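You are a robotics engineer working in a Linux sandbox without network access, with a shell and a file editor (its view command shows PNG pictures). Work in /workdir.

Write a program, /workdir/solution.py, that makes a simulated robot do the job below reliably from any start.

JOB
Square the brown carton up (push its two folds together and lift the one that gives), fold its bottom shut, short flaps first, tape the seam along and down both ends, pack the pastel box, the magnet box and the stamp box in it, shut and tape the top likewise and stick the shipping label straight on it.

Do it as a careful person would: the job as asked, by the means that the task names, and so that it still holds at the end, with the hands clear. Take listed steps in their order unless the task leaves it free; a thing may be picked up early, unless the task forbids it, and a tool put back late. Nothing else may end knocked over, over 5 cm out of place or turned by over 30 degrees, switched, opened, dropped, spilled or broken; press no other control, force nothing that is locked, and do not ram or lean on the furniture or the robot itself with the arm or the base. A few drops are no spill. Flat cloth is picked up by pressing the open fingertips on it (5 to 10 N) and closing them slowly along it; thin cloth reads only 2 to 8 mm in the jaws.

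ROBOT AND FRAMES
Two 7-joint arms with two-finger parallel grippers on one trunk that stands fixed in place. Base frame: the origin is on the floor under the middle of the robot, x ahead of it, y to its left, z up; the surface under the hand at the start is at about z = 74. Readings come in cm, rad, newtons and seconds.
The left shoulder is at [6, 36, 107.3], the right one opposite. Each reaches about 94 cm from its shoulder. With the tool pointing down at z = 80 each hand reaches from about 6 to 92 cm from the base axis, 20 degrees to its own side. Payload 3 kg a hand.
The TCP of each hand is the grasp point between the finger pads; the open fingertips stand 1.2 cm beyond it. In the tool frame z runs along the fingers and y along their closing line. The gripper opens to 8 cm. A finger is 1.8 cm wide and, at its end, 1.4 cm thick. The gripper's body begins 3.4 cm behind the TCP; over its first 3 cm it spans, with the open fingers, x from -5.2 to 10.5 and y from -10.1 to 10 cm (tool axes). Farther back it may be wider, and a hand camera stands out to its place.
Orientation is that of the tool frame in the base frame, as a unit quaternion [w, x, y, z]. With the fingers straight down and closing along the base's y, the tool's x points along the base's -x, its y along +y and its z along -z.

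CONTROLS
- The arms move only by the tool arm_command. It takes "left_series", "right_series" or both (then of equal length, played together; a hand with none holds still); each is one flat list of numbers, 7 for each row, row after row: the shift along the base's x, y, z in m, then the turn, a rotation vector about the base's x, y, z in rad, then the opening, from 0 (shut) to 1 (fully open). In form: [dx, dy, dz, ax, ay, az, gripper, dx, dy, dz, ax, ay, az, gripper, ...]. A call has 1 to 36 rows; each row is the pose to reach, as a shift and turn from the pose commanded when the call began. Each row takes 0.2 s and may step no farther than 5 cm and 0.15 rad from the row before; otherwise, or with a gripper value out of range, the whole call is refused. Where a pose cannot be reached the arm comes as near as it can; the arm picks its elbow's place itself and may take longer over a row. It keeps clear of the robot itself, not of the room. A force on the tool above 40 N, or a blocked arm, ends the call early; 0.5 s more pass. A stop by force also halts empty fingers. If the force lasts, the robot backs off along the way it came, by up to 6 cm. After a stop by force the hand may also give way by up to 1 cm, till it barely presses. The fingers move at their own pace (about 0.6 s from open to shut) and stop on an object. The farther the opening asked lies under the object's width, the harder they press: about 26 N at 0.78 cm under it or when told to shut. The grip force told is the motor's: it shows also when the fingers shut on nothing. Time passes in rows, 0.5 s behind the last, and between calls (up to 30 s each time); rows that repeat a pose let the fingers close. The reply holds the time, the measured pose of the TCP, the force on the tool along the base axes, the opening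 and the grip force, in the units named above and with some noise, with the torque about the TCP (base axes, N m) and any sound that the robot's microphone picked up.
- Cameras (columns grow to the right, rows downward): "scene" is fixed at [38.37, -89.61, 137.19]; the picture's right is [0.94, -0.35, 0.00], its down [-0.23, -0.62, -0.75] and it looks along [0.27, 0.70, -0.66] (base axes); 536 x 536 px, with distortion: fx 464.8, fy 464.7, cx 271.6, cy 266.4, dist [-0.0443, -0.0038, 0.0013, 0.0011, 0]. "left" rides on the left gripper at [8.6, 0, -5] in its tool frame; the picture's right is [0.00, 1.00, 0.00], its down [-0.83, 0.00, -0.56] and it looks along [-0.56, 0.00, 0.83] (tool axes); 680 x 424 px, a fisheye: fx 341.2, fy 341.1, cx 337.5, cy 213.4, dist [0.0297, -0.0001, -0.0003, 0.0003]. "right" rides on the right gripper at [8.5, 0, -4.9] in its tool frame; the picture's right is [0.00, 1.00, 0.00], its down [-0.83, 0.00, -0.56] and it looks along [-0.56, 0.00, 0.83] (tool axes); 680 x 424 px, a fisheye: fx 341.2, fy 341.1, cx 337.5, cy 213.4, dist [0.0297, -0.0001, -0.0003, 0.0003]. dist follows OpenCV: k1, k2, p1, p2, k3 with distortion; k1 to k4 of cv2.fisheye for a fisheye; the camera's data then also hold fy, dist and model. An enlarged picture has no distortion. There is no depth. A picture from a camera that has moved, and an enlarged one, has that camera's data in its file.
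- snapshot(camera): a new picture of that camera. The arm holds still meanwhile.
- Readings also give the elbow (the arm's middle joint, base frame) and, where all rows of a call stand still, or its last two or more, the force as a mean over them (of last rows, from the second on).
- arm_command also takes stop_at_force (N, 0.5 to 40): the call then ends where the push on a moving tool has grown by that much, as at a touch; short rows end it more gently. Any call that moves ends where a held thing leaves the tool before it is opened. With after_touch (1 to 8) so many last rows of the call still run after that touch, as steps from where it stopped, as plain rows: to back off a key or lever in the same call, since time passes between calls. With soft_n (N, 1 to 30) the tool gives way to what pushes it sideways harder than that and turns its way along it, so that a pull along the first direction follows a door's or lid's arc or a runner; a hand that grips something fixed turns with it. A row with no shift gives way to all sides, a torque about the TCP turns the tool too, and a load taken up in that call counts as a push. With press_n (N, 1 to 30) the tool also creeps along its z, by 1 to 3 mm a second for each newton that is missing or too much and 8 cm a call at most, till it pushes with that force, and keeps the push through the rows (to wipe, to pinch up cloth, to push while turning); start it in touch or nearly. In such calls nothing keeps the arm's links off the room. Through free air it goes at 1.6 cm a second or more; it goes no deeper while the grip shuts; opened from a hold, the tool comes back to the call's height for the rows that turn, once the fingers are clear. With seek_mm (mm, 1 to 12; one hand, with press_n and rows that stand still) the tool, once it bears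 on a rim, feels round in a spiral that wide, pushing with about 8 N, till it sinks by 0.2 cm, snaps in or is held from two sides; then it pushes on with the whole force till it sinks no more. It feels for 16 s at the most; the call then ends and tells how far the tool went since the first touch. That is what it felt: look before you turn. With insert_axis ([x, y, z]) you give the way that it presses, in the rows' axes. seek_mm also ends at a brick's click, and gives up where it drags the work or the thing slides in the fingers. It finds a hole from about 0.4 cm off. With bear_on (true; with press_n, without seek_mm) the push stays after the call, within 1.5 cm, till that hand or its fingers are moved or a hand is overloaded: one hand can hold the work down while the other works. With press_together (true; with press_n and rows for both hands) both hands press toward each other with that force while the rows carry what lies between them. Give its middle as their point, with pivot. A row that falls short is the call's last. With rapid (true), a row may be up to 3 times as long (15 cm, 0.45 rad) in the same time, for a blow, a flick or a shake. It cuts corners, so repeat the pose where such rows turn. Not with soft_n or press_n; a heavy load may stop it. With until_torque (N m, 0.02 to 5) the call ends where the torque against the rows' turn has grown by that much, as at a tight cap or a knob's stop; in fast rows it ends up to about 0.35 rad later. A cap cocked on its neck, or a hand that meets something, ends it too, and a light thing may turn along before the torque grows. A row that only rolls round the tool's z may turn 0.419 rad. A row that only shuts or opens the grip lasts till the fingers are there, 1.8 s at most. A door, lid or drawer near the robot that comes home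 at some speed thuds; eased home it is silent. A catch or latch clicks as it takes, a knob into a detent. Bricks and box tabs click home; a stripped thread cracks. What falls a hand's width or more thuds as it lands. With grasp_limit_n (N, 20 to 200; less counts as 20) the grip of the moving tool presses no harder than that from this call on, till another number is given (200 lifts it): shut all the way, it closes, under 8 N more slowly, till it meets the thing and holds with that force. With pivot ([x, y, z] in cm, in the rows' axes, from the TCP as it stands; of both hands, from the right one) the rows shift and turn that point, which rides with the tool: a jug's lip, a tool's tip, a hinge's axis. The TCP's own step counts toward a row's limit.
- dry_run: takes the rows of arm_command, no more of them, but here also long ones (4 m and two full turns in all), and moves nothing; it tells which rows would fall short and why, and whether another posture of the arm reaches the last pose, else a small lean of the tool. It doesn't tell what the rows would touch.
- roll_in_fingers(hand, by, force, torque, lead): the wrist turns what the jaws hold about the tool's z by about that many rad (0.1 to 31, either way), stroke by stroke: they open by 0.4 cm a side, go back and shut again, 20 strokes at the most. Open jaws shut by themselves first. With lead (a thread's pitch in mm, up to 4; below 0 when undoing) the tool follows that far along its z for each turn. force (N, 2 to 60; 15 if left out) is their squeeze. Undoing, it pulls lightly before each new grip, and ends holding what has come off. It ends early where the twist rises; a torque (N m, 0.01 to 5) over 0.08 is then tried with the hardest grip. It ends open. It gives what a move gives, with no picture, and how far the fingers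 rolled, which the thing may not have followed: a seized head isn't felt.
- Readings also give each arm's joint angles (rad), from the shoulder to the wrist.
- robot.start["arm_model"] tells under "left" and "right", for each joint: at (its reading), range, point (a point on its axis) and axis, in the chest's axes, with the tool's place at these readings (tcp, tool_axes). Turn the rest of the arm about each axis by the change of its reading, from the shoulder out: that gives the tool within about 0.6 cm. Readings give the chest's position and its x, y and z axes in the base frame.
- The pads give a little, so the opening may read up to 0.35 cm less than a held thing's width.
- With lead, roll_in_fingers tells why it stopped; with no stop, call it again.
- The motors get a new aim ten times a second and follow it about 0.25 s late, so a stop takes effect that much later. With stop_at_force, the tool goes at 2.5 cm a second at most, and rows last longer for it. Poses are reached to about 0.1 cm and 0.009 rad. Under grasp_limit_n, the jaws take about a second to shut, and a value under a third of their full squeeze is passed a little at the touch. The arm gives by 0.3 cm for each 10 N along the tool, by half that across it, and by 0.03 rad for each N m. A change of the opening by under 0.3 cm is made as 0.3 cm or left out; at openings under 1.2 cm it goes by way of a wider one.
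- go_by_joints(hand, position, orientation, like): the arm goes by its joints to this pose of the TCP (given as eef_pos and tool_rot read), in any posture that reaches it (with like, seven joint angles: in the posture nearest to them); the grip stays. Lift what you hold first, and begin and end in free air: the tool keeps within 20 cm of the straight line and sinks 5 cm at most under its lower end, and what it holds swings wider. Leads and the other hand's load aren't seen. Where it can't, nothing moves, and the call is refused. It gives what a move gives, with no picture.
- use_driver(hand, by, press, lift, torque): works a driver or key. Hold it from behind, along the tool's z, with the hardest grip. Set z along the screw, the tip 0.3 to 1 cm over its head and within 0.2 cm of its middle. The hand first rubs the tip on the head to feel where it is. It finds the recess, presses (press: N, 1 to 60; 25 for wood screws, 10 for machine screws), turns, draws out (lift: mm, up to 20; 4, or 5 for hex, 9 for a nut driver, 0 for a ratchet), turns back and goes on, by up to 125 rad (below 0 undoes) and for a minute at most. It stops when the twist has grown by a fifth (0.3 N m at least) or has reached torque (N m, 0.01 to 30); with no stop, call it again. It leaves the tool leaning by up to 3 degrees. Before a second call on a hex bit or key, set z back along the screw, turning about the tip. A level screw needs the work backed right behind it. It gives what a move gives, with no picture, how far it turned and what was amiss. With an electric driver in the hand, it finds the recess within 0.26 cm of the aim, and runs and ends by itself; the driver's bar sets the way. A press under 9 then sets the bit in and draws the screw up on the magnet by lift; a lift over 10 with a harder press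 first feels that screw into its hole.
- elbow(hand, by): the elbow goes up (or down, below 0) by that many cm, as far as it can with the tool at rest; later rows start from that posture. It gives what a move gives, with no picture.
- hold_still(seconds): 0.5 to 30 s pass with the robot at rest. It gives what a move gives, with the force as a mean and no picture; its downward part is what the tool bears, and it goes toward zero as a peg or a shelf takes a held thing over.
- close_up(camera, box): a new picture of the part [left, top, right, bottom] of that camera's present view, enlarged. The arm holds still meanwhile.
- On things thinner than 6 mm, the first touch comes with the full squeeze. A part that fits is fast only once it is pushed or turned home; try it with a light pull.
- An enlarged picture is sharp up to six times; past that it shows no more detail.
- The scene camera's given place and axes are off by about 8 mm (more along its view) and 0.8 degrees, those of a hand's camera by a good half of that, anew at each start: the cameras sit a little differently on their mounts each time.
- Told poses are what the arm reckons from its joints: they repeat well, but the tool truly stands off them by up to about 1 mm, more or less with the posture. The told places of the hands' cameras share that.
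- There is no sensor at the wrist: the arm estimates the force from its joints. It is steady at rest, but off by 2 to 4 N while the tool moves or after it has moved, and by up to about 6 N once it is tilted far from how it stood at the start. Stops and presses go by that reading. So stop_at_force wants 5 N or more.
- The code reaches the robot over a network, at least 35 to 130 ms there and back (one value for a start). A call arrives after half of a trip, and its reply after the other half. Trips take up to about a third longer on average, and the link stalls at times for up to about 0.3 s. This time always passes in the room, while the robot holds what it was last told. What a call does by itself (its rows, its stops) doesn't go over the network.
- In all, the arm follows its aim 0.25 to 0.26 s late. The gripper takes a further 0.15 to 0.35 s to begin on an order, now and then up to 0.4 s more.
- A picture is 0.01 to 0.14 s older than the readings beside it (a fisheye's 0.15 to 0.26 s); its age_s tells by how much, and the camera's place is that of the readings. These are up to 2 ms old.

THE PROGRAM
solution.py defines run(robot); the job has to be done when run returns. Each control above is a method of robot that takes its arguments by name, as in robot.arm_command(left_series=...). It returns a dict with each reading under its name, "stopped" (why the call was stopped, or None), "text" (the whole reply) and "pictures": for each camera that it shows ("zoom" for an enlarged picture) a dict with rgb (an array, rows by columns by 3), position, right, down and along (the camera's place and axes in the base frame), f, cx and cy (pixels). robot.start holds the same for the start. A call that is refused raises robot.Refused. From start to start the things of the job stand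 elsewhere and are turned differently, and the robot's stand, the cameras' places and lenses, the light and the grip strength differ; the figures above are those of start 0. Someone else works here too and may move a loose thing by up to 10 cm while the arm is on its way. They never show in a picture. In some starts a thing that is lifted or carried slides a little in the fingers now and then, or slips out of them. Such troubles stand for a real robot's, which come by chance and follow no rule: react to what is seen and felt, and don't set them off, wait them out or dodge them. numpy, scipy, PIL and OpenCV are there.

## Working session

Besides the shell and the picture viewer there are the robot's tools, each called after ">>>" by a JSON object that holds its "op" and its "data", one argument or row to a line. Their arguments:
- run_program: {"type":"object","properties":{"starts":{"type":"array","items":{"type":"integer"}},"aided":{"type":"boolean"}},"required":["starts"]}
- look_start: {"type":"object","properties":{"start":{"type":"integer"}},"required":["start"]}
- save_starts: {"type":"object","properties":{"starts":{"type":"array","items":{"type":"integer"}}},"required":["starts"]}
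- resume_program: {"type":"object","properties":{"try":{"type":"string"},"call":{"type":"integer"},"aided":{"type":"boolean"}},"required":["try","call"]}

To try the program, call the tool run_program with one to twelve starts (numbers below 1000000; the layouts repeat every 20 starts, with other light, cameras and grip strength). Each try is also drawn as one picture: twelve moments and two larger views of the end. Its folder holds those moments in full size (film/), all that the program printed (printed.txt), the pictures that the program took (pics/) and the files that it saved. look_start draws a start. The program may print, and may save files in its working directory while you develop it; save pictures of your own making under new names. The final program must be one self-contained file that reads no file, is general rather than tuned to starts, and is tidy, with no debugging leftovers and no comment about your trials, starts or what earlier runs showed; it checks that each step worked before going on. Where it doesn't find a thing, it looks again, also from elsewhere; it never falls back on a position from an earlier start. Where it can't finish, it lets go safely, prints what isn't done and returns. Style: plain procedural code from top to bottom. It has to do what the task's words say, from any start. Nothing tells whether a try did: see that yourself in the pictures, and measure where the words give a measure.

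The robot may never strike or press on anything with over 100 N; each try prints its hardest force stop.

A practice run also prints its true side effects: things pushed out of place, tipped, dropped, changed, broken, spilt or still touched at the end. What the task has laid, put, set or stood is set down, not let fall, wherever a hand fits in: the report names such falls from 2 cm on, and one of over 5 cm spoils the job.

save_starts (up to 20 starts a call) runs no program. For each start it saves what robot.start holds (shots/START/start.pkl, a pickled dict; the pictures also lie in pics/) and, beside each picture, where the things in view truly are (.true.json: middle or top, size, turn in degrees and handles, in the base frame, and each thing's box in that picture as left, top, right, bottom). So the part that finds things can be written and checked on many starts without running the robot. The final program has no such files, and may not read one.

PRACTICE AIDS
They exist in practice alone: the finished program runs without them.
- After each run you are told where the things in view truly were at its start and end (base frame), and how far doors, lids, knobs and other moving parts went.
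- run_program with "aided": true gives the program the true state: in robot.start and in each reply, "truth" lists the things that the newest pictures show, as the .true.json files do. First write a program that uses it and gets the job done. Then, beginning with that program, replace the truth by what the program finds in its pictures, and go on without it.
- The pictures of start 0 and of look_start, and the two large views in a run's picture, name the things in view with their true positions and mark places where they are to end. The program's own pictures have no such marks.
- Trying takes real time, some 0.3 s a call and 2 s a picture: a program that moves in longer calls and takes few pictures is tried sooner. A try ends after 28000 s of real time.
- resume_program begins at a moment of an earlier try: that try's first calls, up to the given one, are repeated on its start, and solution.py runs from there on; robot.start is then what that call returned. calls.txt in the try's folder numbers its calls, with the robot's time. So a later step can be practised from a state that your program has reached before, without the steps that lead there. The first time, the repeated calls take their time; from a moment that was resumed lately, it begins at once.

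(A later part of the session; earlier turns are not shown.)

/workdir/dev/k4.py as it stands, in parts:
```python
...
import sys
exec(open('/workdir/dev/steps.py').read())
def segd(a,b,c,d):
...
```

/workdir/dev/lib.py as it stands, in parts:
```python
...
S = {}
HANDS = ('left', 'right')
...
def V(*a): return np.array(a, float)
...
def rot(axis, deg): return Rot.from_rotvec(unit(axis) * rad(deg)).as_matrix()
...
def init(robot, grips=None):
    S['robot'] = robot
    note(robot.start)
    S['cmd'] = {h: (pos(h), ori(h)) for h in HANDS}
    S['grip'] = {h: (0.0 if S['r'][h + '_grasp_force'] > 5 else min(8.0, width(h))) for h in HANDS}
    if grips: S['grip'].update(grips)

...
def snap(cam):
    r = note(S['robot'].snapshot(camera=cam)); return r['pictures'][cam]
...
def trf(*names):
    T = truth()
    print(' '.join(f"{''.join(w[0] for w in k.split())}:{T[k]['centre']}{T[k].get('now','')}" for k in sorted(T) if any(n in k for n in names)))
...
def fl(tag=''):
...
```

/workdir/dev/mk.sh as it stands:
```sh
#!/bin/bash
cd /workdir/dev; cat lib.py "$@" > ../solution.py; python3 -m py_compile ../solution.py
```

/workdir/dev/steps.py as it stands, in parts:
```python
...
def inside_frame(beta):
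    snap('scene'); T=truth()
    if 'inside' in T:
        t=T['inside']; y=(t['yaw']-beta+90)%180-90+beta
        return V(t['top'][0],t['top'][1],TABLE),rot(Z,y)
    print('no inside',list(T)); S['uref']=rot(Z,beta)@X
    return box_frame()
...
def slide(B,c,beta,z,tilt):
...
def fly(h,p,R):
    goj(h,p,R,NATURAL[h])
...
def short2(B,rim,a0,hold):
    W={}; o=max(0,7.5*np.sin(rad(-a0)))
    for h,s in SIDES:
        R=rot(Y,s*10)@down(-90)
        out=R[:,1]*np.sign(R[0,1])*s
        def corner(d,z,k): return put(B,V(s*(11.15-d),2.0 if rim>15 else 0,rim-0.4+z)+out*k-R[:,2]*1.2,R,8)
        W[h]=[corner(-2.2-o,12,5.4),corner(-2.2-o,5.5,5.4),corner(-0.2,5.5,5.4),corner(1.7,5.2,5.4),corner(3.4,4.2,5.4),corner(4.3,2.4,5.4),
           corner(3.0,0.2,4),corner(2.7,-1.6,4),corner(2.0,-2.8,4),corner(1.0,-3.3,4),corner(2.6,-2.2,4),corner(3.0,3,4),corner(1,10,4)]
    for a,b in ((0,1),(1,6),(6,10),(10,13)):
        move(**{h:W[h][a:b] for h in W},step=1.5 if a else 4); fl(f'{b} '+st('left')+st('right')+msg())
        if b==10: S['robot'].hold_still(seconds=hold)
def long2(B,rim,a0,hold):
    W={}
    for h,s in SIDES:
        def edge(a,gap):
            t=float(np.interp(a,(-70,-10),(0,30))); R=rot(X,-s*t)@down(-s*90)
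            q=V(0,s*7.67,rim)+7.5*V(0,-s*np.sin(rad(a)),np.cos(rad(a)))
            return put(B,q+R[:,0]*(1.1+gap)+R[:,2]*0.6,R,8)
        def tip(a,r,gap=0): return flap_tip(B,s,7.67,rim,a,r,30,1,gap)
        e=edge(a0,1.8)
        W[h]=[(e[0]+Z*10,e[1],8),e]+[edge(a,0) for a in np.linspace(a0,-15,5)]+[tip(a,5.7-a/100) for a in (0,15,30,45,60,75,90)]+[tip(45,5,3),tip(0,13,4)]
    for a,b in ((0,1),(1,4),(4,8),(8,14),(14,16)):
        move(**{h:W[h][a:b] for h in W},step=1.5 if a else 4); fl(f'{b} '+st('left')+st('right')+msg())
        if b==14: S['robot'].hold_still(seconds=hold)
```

>>> {"op": "resume_program", "data": {
  "try": "036_start12",
  "call": 197,
  "aided": true
}}

```text
start 12: the program ran to its end; ended at 444 s after 51 calls; force stops 1, the hardest at 40 N; side effects: none; picture: runs/037_start12/film.png
truly, at the start (base frame, cm): brown carton middle [45.3, -21.1, 74.2], turned -91.0 degrees; pastel box middle [35.9, 8.7, 75.3], turned -77.0 degrees; brown carton inside top [40.8, -21.0, 81.8], turned -91.0 degrees; magnet box middle [46.0, -1.3, 75.6], turned 80.0 degrees; stamp box middle [59.0, -2.4, 75.8], turned 85.0 degrees; shipping label middle [51.2, 12.8, 81.5], turned -90.0 degrees; brown carton back top flap middle [53.8, -36.3, 75.1], turned to 0.0 degrees (shut 90.0, open 0.0); brown carton back wall middle [44.9, -36.1, 75.1], turned to 178.0 degrees (shut 90.0, open 0.0); carton leaflet middle [76.6, -24.3, 87.3], turned -90.0 degrees; brown carton right wall middle [44.9, -39.6, 74.4], turned to 2.0 degrees (shut 90.0, open 0.0); brown carton front top flap middle [54.1, -21.3, 74.2], turned to 0.0 degrees (shut 90.0, open 0.0); brown carton left top flap middle [53.8, -17.8, 74.8], turned to 0.0 degrees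 (shut 90.0, open 0.0); label feeder middle [53.8, 12.8, 77.7], turned -90.0 degrees; brown carton left wall middle [45.3, -17.6, 74.8], turned to 2.0 degrees (shut 90.0, open 0.0); brown carton back bottom flap middle [36.1, -35.9, 75.1], turned to 0.0 degrees (shut 90.0, open 0.0); brown carton right bottom flap middle [36.4, -39.4, 74.4], turned to -0.0 degrees (shut 90.0, open 0.0)
truly, at the end (base frame, cm): brown carton middle [57.4, -26.5, 79.2], turned -124.0 degrees; pastel box middle [51.3, -22.4, 75.7], turned 146.0 degrees; magnet box middle [50.8, -21.6, 78.6], turned -30.0 degrees; stamp box middle [52.6, -23.6, 82.0], turned -32.0 degrees; shipping label middle [51.2, 12.8, 81.5], turned -90.0 degrees; brown carton left top flap middle [57.4, -12.5, 87.7], turned to -9.9 degrees (shut 90.0, open 0.0); brown carton right top flap middle [44.2, -32.5, 87.6], turned to -14.6 degrees (shut 90.0, open 0.0); brown carton front top flap middle [60.4, -28.5, 85.6], turned to -69.7 degrees (shut 90.0, open 0.0); brown carton left wall middle [57.1, -13.0, 79.2], turned to 89.0 degrees (shut 90.0, open 0.0); brown carton back top flap middle [41.4, -16.2, 85.6], turned to -70.6 degrees (shut 90.0, open 0.0); brown carton right wall middle [44.7, -31.7, 79.2], turned to 89.0 degrees (shut 90.0, open 0.0); brown carton back wall middle [44.5, -18.2, 79.2], turned to 91.0 degrees (shut 90.0, open 0.0); brown carton left bottom flap middle [55.0, -16.3, 74.6], turned to 89.8 degrees (shut 90.0, open 0.0); brown carton front bottom flap middle [54.2, -24.4, 74.2], turned to 90.1 degrees (shut 90.0, open 0.0); brown carton back bottom flap middle [47.6, -20.3, 74.2], turned to 90.0 degrees (shut 90.0, open 0.0); brown carton right bottom flap middle [46.8, -28.5,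 74.6], turned to 89.8 degrees (shut 90.0, open 0.0)
truly, parts that move: brown carton back top flap turns from 90 (shut) to 0 (open) degrees: 0 at the start, -128.8 to 1.2 on the way, -70.6 at the end; brown carton back wall turns from 90 (shut) to 0 (open) degrees: 178 at the start, 91 to 178 on the way, 91 at the end; brown carton right wall turns from 90 (shut) to 0 (open) degrees: 2 at the start, 2 to 89 on the way, 89 at the end; brown carton front top flap turns from 90 (shut) to 0 (open) degrees: 0 at the start, -124 to 1.2 on the way, -69.7 at the end; brown carton left top flap turns from 90 (shut) to 0 (open) degrees: 0 at the start, -35.2 to 0 on the way, -9.9 at the end; brown carton left wall turns from 90 (shut) to 0 (open) degrees: 2 at the start, 2 to 89 on the way, 89 at the end; brown carton back bottom flap turns from 90 (shut) to 0 (open) degrees: 0 at the start, 0 to 90.2 on the way, 90 at the end; brown carton right bottom flap turns from 90 (shut) to 0 (open) degrees: -0 at the start, -0 to 89.8 on the way, 89.8 at the end
2 rad) c[50.9, -22.3, 0.0] y57 th89 b:90,?,90,90 t:-10,-15,-70,-71 
6 L[56.57, -15.71, 97.81] F[-1.3, -0.6, -0.9] R[42.46, -47.83, 101.86] F[0.2, -0.1, 0.0] left hand out of reach, approached as far as the arm can: row 1 (row 1: joint 7 at its end (1 is at the shoulder); short by 1.1 cm and 0.122 rad) c[50.9, -22.3, 0.0] y57 th89 b:90,?,90,90 t:-10,-15,-70,-71 
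10 L[56.56, -15.71, 97.81] F[-1.5, -0.5, -0.7] R[42.64, -46.86, 100.87] F[-0.5, 0.0, 0.0] left hand out of reach, approached as far as the arm can: row 1 (row 1: joint 7 at its end (1 is at the shoulder); short by 0.9 cm and 0.122 rad) c[50.9, -22.3, 0.0] y57 th89 b:90,?,90,90 t:-10,-15,-70,-71 
13 L[56.53, -15.71, 97.79] F[-1.4, -0.5, -0.2] R[42.71, -46.04, 99.67] F[-0.6, 0.4, 0.2] left hand out of reach, approached as far as the arm can: row 1 (row 1: joint 7 at its end (1 is at the shoulder); short by 1.0 cm and 0.122 rad) c[50.9, -22.3, 0.0] y57 th89 b:90,?,90,90 t:-10,-15,-70,-71 
1 L[56.52, -15.71, 97.79] F[-1.7, -0.4, -0.4] R[43.95, -45.29, 99.45] F[-0.6, 0.1, -0.5] left hand out of reach, approached as far as the arm can: row 1 (row 1: joint 7 at its end (1 is at the shoulder); short by 1.1 cm and 0.105 rad) c[50.9, -22.3, 0.0] y57 th89 b:90,?,90,90 t:-10,-15,-70,-71 
4 L[56.51, -15.75, 97.79] F[-1.0, -0.4, -0.6] R[45.05, -44.65, 98.75] F[-0.9, 0.4, -0.3] left hand out of reach, approached as far as the arm can: row 1 (row 1: joint 7 at its end (1 is at the shoulder); short by 1.2 cm and 0.087 rad) c[50.9, -22.3, 0.0] y57 th89 b:90,?,90,90 t:-10,-15,-70,-71 
8 L[56.49, -15.76, 97.79] F[-1.2, -0.9, -0.8] R[46.08, -43.73, 98.21] F[0.4, -0.5, 0.5] left hand out of reach, approached as far as the arm can: row 1 (row 1: joint 7 at its end (1 is at the shoulder); short by 1.2 cm and 0.105 rad) c[50.9, -22.3, 0.0] y57 th89 b:90,?,90,90 t:-10,-15,-70,-71 
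14 L[56.53, -15.72, 97.78] F[-0.5, -1.1, 0.0] R[46.74, -42.67, 97.67] F[-0.9, -0.8, -0.7] left hand out of reach, approached as far as the arm can: row 1 (row 1: joint 7 at its end (1 is at the shoulder); short by 0.9 cm and 0.122 rad) c[50.9, -22.3, 0.0] y57 th89 b:90,?,90,90 t:-10,-15,-70,-71 
16 L[56.55, -15.73, 97.77] F[-0.5, -1.2, -0.1] R[47.5, -41.52, 97.31] F[-0.2, 0.4, 0.1] left hand out of reach, approached as far as the arm can: row 1 (row 1: joint 7 at its end (1 is at the shoulder); short by 0.9 cm and 0.122 rad) c[50.9, -22.3, 0.0] y57 th89 b:90,90,90,90 t:-10,-15,-70,-71 
 c[50.9, -22.3, 0.0] y57 th89 b:90,90,90,90 t:-10,-15,-70,-71
```

```bash
cd /workdir; head -16 runs/037_start12/printed.txt | cut -c1-330; tail -32 runs/037_start12/calls.txt | tr '\n' ';' | sed 's/ s arm_command/a/g'
```

```text
67.5 R[67.47, -42.0, 78.46] F[1.2, -0.2, 1.5] STOP  [ 68.2 -42.   77.5]
69 R[69.1, -42.04, 81.17] F[0.5, 0.4, 0.6] STOP  [ 69.9 -42.   80.2]
70.5 R[70.35, -41.93, 83.08] F[-0.7, 1.0, -0.1] STOP  [ 71.1 -41.9  82.2]
72 R[71.96, -42.03, 85.67] F[0.1, 2.1, -0.6] STOP  [ 72.7 -42.   84.8]
74 R[74.04, -41.96, 89.19] F[-0.9, 1.0, -0.9] STOP  [ 74.8 -42.   88.3]
L[59.0, -2.4, 78.61] F[-0.5, -1.3, 2.5] 
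{'name': 'stamp box', 'centre': [49.9, 1.7, 75.8], 'size': [6.6, 4.6, 3.6], 'yaw': 75.0, 'tilt': 0, 'foot_top_z': [74.0, 77.6]}
[49.9, 1.7, 75.8]
stamp box L[49.92, 1.67, 77.68] F[-0.5, -1.2, 0.5]  
4.51 L[49.85, 1.72, 101.71] F[-0.4, -2.1, -0.7]  
L[52.57, -23.57, 87.87] F[-1.0, -0.7, 0.5]  c[50.9, -22.3, -0.0] y57 th89 b:90,90,90,90 t:-10,-15,-70,-71 
L[52.64, -23.61, 83.93] F[0.3, -0.2, -0.2] [ 0.04 -0.01  0.03]taken c[50.9, -22.3, -0.0] y57 th89 b:90,90,90,90 t:-10,-15,-70,-71 
[80.2, 83.8]
([52.6, -23.6, 82.0], -32.0, 0)
 c[50.9, -22.3, -0.0] y57 th89 b:90,90,90,90 t:-10,-15,-70,-71 
1 L[56.61, -15.7, 97.84] F[-0.9, -0.6, -1.0] R[42.73, -48.42, 102.8] F[0.0, 0.0, -0.6] left hand out of reach, approached as far as the arm can: row 10 (row 10: joint 7 at its end (1 is at the shoulder); short by 0.4 cm and 0.052 rad) c[50.9, -22.3, 0.0] y57 th89 b:90,?,90,90 t:-10,-15,-70,-71 
217 396.4 s go_by_joints;218 398.0a;219 399.4a;220 401.2a;221 403.0a;222 403.1 s snapshot;223 404.7 s go_by_joints;224 404.8 s snapshot;225 407.3a;226 409.2a;227 410.4a;228 412.2a;229 415.6a;230 415.7 s snapshot;231 417.6a;232 419.8a;233 419.9 s snapshot;234 421.1a;235 423.1a;236 423.3 s snapshot;237 426.2a;238 427.0a;239 427.9a;240 433.5 s hold_still;241 434.3a;242 435.1a;243 437.4a;244 438.2a;245 439.4a;246 442.9 s hold_still;247 443.8a;248 443.9 s snapshot;
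```

```bash
cd /workdir/dev; python3 - <<'E'
s=open('steps.py').read()
s=s.replace("""    for a,b in ((0,1),(1,6),(6,10),(10,13)):""","""    for h in HANDS: fly(h,W[h][0][0]+Z*3,W[h][0][1])
    for a,b in ((0,1),(1,6),(6,10),(10,13)):""")
s=s.replace("""    for a,b in ((0,1),(1,4),(4,8),(8,14),(14,16)):""","""    for h in HANDS: fly(h,W[h][0][0]+Z*3,W[h][0][1])
    for a,b in ((0,1),(1,4),(4,8),(8,14),(14,16)):""")
open('steps.py','w').write(s)
E
cat > e29.py <<'E'
def run(robot):
    init(robot,{'left':5.8,'right':0})
    B=(V(50.9,-22.3,74),rot(Z,56.5)); S['uref']=B[1][:,0]; snap('scene')
    short2(B,10.3,-15,5)
    B=inside_frame(60); print(B[0])
    long2(B,10.3,-72,3)
    B=inside_frame(60); print(B[0]); fl()
    B=slide(B,V(52,-24,74),18,8.5,28); B=inside_frame(18); print(B[0]); fl(); trf('box')
E
./mk.sh steps.py e29.py
```

```text
(no output)
```

>>> {"op": "resume_program", "data": {
  "try": "037_start12",
  "call": 236,
  "aided": true
}}

```text
start 12: the program ran to its end; ended at 473 s after 26 calls; force stops 0; side effects: none; picture: runs/038_start12/film.png
truly, at the start (base frame, cm): brown carton middle [45.3, -21.1, 74.2], turned -91.0 degrees; pastel box middle [35.9, 8.7, 75.3], turned -77.0 degrees; brown carton inside top [40.8, -21.0, 81.8], turned -91.0 degrees; magnet box middle [46.0, -1.3, 75.6], turned 80.0 degrees; stamp box middle [59.0, -2.4, 75.8], turned 85.0 degrees; shipping label middle [51.2, 12.8, 81.5], turned -90.0 degrees; brown carton back top flap middle [53.8, -36.3, 75.1], turned to 0.0 degrees (shut 90.0, open 0.0); brown carton back wall middle [44.9, -36.1, 75.1], turned to 178.0 degrees (shut 90.0, open 0.0); carton leaflet middle [76.6, -24.3, 87.3], turned -90.0 degrees; brown carton right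 wall middle [44.9, -39.6, 74.4], turned to 2.0 degrees (shut 90.0, open 0.0); brown carton front top flap middle [54.1, -21.3, 74.2], turned to 0.0 degrees (shut 90.0, open 0.0); brown carton left top flap middle [53.8, -17.8, 74.8], turned to 0.0 degrees (shut 90.0, open 0.0); label feeder middle [53.8, 12.8, 77.7], turned -90.0 degrees; brown carton left wall middle [45.3, -17.6, 74.8], turned to 2.0 degrees (shut 90.0, open 0.0); brown carton back bottom flap middle [36.1, -35.9, 75.1], turned to 0.0 degrees (shut 90.0, open 0.0); brown carton right bottom flap middle [36.4, -39.4, 74.4], turned to -0.0 degrees (shut 90.0, open 0.0)
truly, at the end (base frame, cm): brown carton middle [54.7, -31.3, 79.2], turned -162.0 degrees; pastel box middle [52.4, -24.3, 75.6], turned 108.0 degrees; magnet box middle [52.6, -23.4, 78.5], turned -69.0 degrees; stamp box middle [52.7, -26.1, 81.9], turned -74.0 degrees; shipping label middle [51.2, 12.8, 81.5], turned -90.0 degrees; brown carton back top flap middle [50.3, -18.6, 87.6], turned to 30.7 degrees (shut 90.0, open 0.0); brown carton front top flap middle [54.0, -29.3, 87.5], turned to 34.1 degrees (shut 90.0, open 0.0); brown carton back wall middle [49.7, -16.7, 79.2], turned to 91.0 degrees (shut 90.0, open 0.0); brown carton left top flap middle [59.2, -21.8, 83.6], turned to 94.2 degrees (shut 90.0, open 0.0); brown carton right top flap middle [45.1, -26.2, 83.5], turned to 95.8 degrees (shut 90.0, open 0.0); brown carton front bottom flap middle [53.5, -27.7, 74.2], turned to 90.0 degrees (shut 90.0, open 0.0); brown carton back bottom flap middle [50.9, -20.4, 74.2], turned to 90.0 degrees (shut 90.0, open 0.0); brown carton right wall middle [41.5, -27.4, 79.2], turned to 89.0 degrees (shut 90.0, open 0.0);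 brown carton left wall middle [62.8, -20.6, 79.2], turned to 89.0 degrees (shut 90.0, open 0.0); brown carton right bottom flap middle [45.2, -26.2, 74.5], turned to 89.7 degrees (shut 90.0, open 0.0); brown carton left bottom flap middle [59.2, -21.8, 74.5], turned to 89.7 degrees (shut 90.0, open 0.0)
truly, parts that move: brown carton back top flap turns from 90 (shut) to 0 (open) degrees: 0 at the start, -74.3 to 86.4 on the way, 30.7 at the end; brown carton back wall turns from 90 (shut) to 0 (open) degrees: 178 at the start, 91 to 178 on the way, 91 at the end; brown carton right wall turns from 90 (shut) to 0 (open) degrees: 2 at the start, 2 to 89 on the way, 89 at the end; brown carton front top flap turns from 90 (shut) to 0 (open) degrees: 0 at the start, -119.3 to 87.7 on the way, 34.1 at the end; brown carton left top flap turns from 90 (shut) to 0 (open) degrees: 0 at the start, -9.8 to 158.6 on the way, 94.2 at the end; brown carton left wall turns from 90 (shut) to 0 (open) degrees: 2 at the start, 2 to 89 on the way, 89 at the end; brown carton back bottom flap turns from 90 (shut) to 0 (open) degrees: 0 at the start, 0 to 90 on the way, 90 at the end; brown carton right bottom flap turns from 90 (shut) to 0 (open) degrees: -0 at the start, -0 to 89.8 on the way, 89.7 at the end
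96.12] F[0.5, 0.4, -0.5]  c[50.9, -22.3, -0.0] y58 th89 b:90,90,?,? t:-10,-15,-70,-72 
6 L[57.69, -12.13, 86.89] F[1.0, -2.3, 7.0] R[44.2, -32.45, 86.78] F[-1.1, 1.2, 6.3]  c[50.9, -22.3, 0.0] y57 th89 b:90,90,90,90 t:61,61,-70,-72 
10 L[58.62, -10.67, 81.26] F[-2.4, -4.9, 4.4] R[43.26, -34.08, 81.18] F[3.9, 3.7, 3.4]  c[50.9, -22.3, -0.0] y57 th89 b:90,90,90,90 t:158,161,-70,-72 
13 L[58.84, -10.41, 94.36] F[-0.8, -0.5, -0.9] R[43.0, -34.29, 94.42] F[-0.6, 1.0, -1.1]  c[50.8, -22.3, 0.0] y57 th89 b:90,90,90,90 t:94,96,-70,-72 
no inside ['brown carton', 'pastel box', 'magnet box', 'stamp box', 'shipping label', 'left top flap', 'right top flap', 'left wall', 'right wall', 'front top flap', 'back top flap', 'left bottom flap', 'right bottom flap', 'back wall', 'front bottom flap', 'back bottom flap']
[ 50.84181106 -22.26281417  74.        ]
1 L[35.9, -12.8, 95.96] F[-0.7, -1.0, 0.6] R[65.76, -31.8, 95.99] F[-1.0, 0.6, -0.4]  c[50.8, -22.2, -0.0] y57 th89 b:?,90,90,90 t:94,96,-70,-72 
4 L[38.15, -14.2, 87.58] F[-1.6, -0.9, -2.4] R[63.55, -30.4, 87.59] F[0.4, 0.6, -0.2]  c[50.9, -22.3, -0.0] y58 th89 b:90,?,90,90 t:94,96,-58,-59 
8 L[42.97, -17.28, 91.03] F[-1.2, 0.5, -2.2] R[58.66, -27.23, 91.03] F[0.8, -0.6, -0.9]  c[50.9, -22.3, 0.0] y58 th89 b:90,?,90,90 t:94,96,-0,-1 
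14 L[47.98, -20.5, 86.27] F[2.2, -2.8, 7.7] R[53.73, -24.03, 86.17] F[-0.2, 2.7, 6.4]  c[50.9, -22.3, -0.0] y58 th89 b:90,90,90,90 t:94,96,87,86 
16 L[39.63, -15.12, 98.31] F[0.4, -0.8, -0.6] R[62.03, -29.38, 98.38] F[-0.9, -0.4, -0.8]  c[50.9, -22.3, 0.0] y58 th89 b:90,?,90,90 t:94,96,34,31 
no inside ['brown carton', 'pastel box', 'magnet box', 'stamp box', 'shipping label', 'back top flap', 'front top flap', 'back wall', 'left top flap', 'right top flap', 'carton leaflet', 'left wall', 'right wall', 'back bottom flap', 'front bottom flap', 'left bottom flap']
[ 50.88481537 -22.27209097  74.        ]
 c[50.9, -22.3, 0.0] y58 th89 b:90,?,90,90 t:94,96,34,31 
slid L[49.19, -15.31, 83.42] F[-3.8, 5.6, -0.2]  R[54.86, -32.8, 83.58] F[1.8, -5.6, -1.0]  
no inside ['brown carton', 'pastel box', 'magnet box', 'stamp box', 'shipping label', 'back top flap', 'front top flap', 'back wall', 'right top flap', 'left top flap', 'front bottom flap', 'back bottom flap', 'right wall', 'left wall', 'right bottom flap', 'left bottom flap']
[ 52.20500512 -24.01509479  74.        ]
 c[52.2, -24.0, 0.0] y18 th89 b:90,90,90,90 t:94,96,34,31 
mb:[52.6, -23.4, 78.5] pb:[52.4, -24.3, 75.6] sb:[52.7, -26.1, 81.9]
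```

```bash
cd /workdir; ls; ls dev; wc -l dev/*.py; cat dev/mk.sh; cat dev/lib.py
```

```text
__pycache__
dev
pics
runs
shots
solution.py
start0
e1.py
e10.py
e11.py
e12.py
e13.py
e14.py
e15.py
e16.py
e17.py
e18.py
e19.py
e2.py
e20.py
e21.py
e22.py
e23.py
e24.py
e25.py
e26.py
e27.py
e28.py
e29.py
e3.py
e4.py
e5.py
e6.py
e7.py
e8.py
e9.py
k1.py
k2.py
k3.py
k4.py
kin.py
lay.py
lay2.py
lib.py
mk.sh
mont.py
ov.py
steps.py
util.py
   17 dev/e1.py
   22 dev/e10.py
   22 dev/e11.py
   25 dev/e12.py
   29 dev/e13.py
   12 dev/e14.py
   17 dev/e15.py
   17 dev/e16.py
   12 dev/e17.py
   16 dev/e18.py
   27 dev/e19.py
   18 dev/e2.py
   31 dev/e20.py
   22 dev/e21.py
   18 dev/e22.py
    9 dev/e23.py
   11 dev/e24.py
    7 dev/e25.py
    9 dev/e26.py
   15 dev/e27.py
   18 dev/e28.py
    8 dev/e29.py
   14 dev/e3.py
    8 dev/e4.py
   16 dev/e5.py
   28 dev/e6.py
   20 dev/e7.py
   21 dev/e8.py
   17 dev/e9.py
    6 dev/k1.py
   10 dev/k2.py
   17 dev/k3.py
   54 dev/k4.py
   41 dev/kin.py
   22 dev/lay.py
   20 dev/lay2.py
  168 dev/lib.py
   15 dev/mont.py
   15 dev/ov.py
  163 dev/steps.py
   18 dev/util.py
 1055 total
#!/bin/bash
cd /workdir/dev; cat lib.py "$@" > ../solution.py; python3 -m py_compile ../solution.py
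import numpy as np
import cv2
from scipy.spatial.transform import Rotation as Rot

S = {}
HANDS = ('left', 'right')
X, Y, Z = np.eye(3)
rad = np.radians
def V(*a): return np.array(a, float)
def unit(v): v = np.asarray(v, float); return v / np.linalg.norm(v)
def rot(axis, deg): return Rot.from_rotvec(unit(axis) * rad(deg)).as_matrix()
def quat_R(q): return Rot.from_quat([q[1], q[2], q[3], q[0]]).as_matrix()
def R_quat(R): q = Rot.from_matrix(R).as_quat(); return [q[3], q[0], q[1], q[2]]
def rotvec(R): return Rot.from_matrix(R).as_rotvec()
def frame(z, x):
    z = unit(z); x = unit(np.asarray(x, float) - z * np.dot(x, z))
    return np.column_stack([x, np.cross(z, x), z])
DOWN = frame(-Z, -X)
def down(yaw): return rot(Z, yaw) @ DOWN

def note(r):
    S['r'] = {**S.get('r', {}), **r}
    return r
def pos(h): return V(*S['r'][h + '_eef_pos'])
def ori(h): return quat_R(S['r'][h + '_tool_rot'])
def force(h): return V(*S['r'][h + '_contact_force'])
def width(h): return S['r'][h + '_gripper_width']
def joints(h): return V(*S['r'][h + '_joint angles'])
def init(robot, grips=None):
    S['robot'] = robot
    note(robot.start)
    S['cmd'] = {h: (pos(h), ori(h)) for h in HANDS}
    S['grip'] = {h: (0.0 if S['r'][h + '_grasp_force'] > 5 else min(8.0, width(h))) for h in HANDS}
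    if grips: S['grip'].update(grips)

def P(h): return S['cmd'][h][0].copy()
def O(h): return S['cmd'][h][1].copy()

def expand(ways, step, turn):
    """ways: {hand: [(p, R, grip)...]} of equal length -> rows of poses."""
    out = {h: [] for h in ways}
    last = {h: (P(h), O(h), S['grip'][h]) for h in ways}
    for i in range(len(next(iter(ways.values())))):
        n = 1
        goal = {}
        for h in ways:
            w = tuple(ways[h][i]) + (None,) * 3
            goal[h] = tuple(last[h][k] if w[k] is None else w[k] for k in range(3))
            n = max(n, int(np.ceil(np.linalg.norm(goal[h][0] - last[h][0]) / step - 1e-6)),
                    int(np.ceil(np.linalg.norm(rotvec(goal[h][1] @ last[h][1].T)) / turn - 1e-6)))
        for h in ways:
            p0, R0, g0 = last[h]; p1, R1, g1 = goal[h]
            a = rotvec(R1 @ R0.T)
            for k in range(1, n + 1):
                t = k / n
                out[h].append((p0 + (p1 - p0) * t, Rot.from_rotvec(a * t).as_matrix() @ R0, g1))
            last[h] = goal[h]
    return out

def series(h, rows):
    p0, R0 = S['cmd'][h]
    return [float(v) for p, R, g in rows for v in (*((p - p0) / 100), *rotvec(R @ R0.T), min(1.0, max(0.0, g / 8.0)))]

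def move(left=None, right=None, step=4.0, turn=0.14, **kw):
    ways = {h: w for h, w in (('left', left), ('right', right)) if w}
    rows = expand(ways, step, turn)
    n = len(next(iter(rows.values())))
    for i in range(0, n, 36):
        part = {h: rows[h][i:i + 36] for h in rows}
        r = note(S['robot'].arm_command(**{h + '_series': series(h, part[h]) for h in part}, **kw))
        for h in part:
            S['grip'][h] = part[h][-1][2]
            S['cmd'][h] = part[h][-1][:2]
            off = np.linalg.norm(pos(h) - P(h))
            if r['stopped'] or 'press_n' in kw or 'soft_n' in kw or off > 2.0:
                S['cmd'][h] = (pos(h), ori(h))
        if S.get('verbose'): print(brief())
        if r['stopped']:
            break
    return r

def go(h, *ways, **kw): return move(**{h: list(ways)}, **kw)
def grip(h, g, **kw): return go(h, (None, None, g), **kw)
def brief():
    r = S['r']
    s = f"t={r['clock']:.1f} "
    for h in HANDS:
        s += f"{h[0].upper()} p={np.round(pos(h),1).tolist()} e={np.round(pos(h)-P(h),1).tolist()} F={np.round(force(h),1).tolist()} w={width(h):.2f} "
    extra = [l for l in r['text'].split('\n') if not l.startswith(('clock', 'left_', 'right_', 'chest'))]
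    return s + (f" STOP {r['stopped']}" if r['stopped'] else '') + ' ' + ' | '.join(extra)[:400]
def snap(cam):
    r = note(S['robot'].snapshot(camera=cam)); return r['pictures'][cam]
def zoom(cam, box):
    r = note(S['robot'].close_up(camera=cam, box=[int(b) for b in box])); return r['pictures']['zoom']
CAM_P = V(8.6, 0, -5); CAM_R = np.column_stack([V(0, 1, 0), unit(V(-0.8277, 0, -0.5611)), unit(V(-0.5611, 0, 0.8277))])
def look_pose(eye, target, up):
    """Tool pose that puts the hand camera at eye, looking at target, picture's up along up."""
    a = unit(V(*target) - V(*eye)); d = -unit(V(*up) - a * np.dot(up, a))
    R = np.column_stack([np.cross(d, a), d, a]) @ CAM_R.T
    return V(*eye) - R @ CAM_P, R
def truth(r=None):
    return {t['name'].replace('brown carton ', ''): t for t in (r or S['r']).get('truth', [])}
def tr(tag=''):
    T = truth(); s = tag + ' '
    if 'brown carton' in T:
        c = T['brown carton']; s += f"C{c['centre']} yaw{c['yaw']} tilt{c['tilt']} "
    for k in sorted(T, key=lambda k: k.split()[1:] + k.split()[:1]):
        if 'now' in T[k]: s += ''.join(w[0] for w in k.split()) + f"={T[k]['now']:.0f} "
    print(s)
def st(h): return f"{h[0].upper()}{np.round(pos(h),2).tolist()} F{np.round(force(h),1).tolist()} " + ('STOP ' if S['r']['stopped'] else '')

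def project(pic, pts):
    d = np.asarray(pts, float) - pic['position']
    x, y, z = d @ pic['right'], d @ pic['down'], d @ pic['along']
    k = pic.get('dist')
    if pic.get('model') == 'fisheye':
        r = np.hypot(x, y) + 1e-9
        t = np.arctan2(r, z); t2 = t * t
        s = t * (1 + t2 * (k[0] + t2 * (k[1] + t2 * (k[2] + t2 * k[3])))) / r
        a, b = x * s, y * s
        bad = t > 1.25
    else:
        bad = z < 1
        z = np.maximum(z, 1)
        a, b = x / z, y / z
        if k is not None:
            r2 = a * a + b * b
            bad = bad | (r2 > 2)
            s = 1 + r2 * (k[0] + r2 * (k[1] + r2 * k[4]))
            a, b = a * s + 2 * k[2] * a * b + k[3] * (r2 + 2 * a * a), b * s + k[2] * (r2 + 2 * b * b) + 2 * k[3] * a * b
    uv = np.stack([pic['cx'] + pic['f'] * a, pic['cy'] + pic.get('fy', pic['f']) * b], -1)
    return np.where(np.asarray(bad)[..., None], -1e4, uv)
def sample(pic, pts):
    uv = project(pic, pts).astype(np.float32)
    return cv2.remap(pic['rgb'], uv[..., 0], uv[..., 1], cv2.INTER_LINEAR)
def plan_view(pic, z, x0, x1, y0, y1, res):
    """rows run from x1 down to x0, columns from y1 to y0"""
    xs = np.arange(x1, x0, -res); ys = np.arange(y1, y0, -res)
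    g = np.stack(np.broadcast_arrays(xs[:, None], ys[None, :], float(z)), -1)
    return sample(pic, g)
def goj(h, p, R, like=None):
    kw = {} if like is None else {'like': [float(v) for v in like]}
    r = note(S['robot'].go_by_joints(hand=h, position=[float(v) for v in p], orientation=[float(v) for v in R_quat(R)], **kw))
    S['cmd'][h] = (pos(h), ori(h)) if r['stopped'] else (V(*p), R)
    return r
def trf(*names):
    T = truth()
    print(' '.join(f"{''.join(w[0] for w in k.split())}:{T[k]['centre']}{T[k].get('now','')}" for k in sorted(T) if any(n in k for n in names)))
def jt(h): return np.round(joints(h),2).tolist()
def msg(): return ' | '.join(l for l in S['r']['text'].split('\n') if not l.startswith(('clock', 'left_', 'right_', 'chest')) and 'joints allow' not in l and 'stops so far' not in l)[:300]
def true_box():
    T = truth()
    us = [V(*t['axis']) if k.split()[0] in ('front', 'back') else np.cross(Z, t['axis']) for k, t in T.items() if k.endswith('flap')]
    u = sum(w * np.sign(w @ us[0]) for w in us)
    u[2] = 0; u = unit(u) * np.sign(u @ S.get('uref', X)); v = np.cross(Z, u)
    pv = {k: V(*t['pivot']) for k, t in T.items() if k.endswith('flap')}
    pv.update({k.replace('brown carton', 'front'): V(*t['centre']) for k, t in T.items() if k in ('brown carton', 'back wall', 'left wall', 'right wall')})
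    L = [p for k, p in pv.items() if k.split()[0] in ('front', 'back')]; E = [p for k, p in pv.items() if k.split()[0] in ('left', 'right')]
    c = u * np.mean([p @ u for p in L]) + v * np.mean([p @ v for p in E])
    return c, u, v
def fl(tag=''):
    T = truth(); s = tag + ' '
    try:
        c, u, v = true_box(); s += f"c{np.round(c,1).tolist()} y{np.degrees(np.arctan2(u[1],u[0])):.0f} th{T['right wall']['now']:.0f} "
    except Exception as e: s += 'nopose '
    for e in ('bottom', 'top'):
        s += e[0] + ':' + ','.join(f"{T[k]['now']:.0f}" if k in T else '?' for k in [f'{w} {e} flap' for w in ('left', 'right', 'front', 'back')]) + ' '
    print(s)
```

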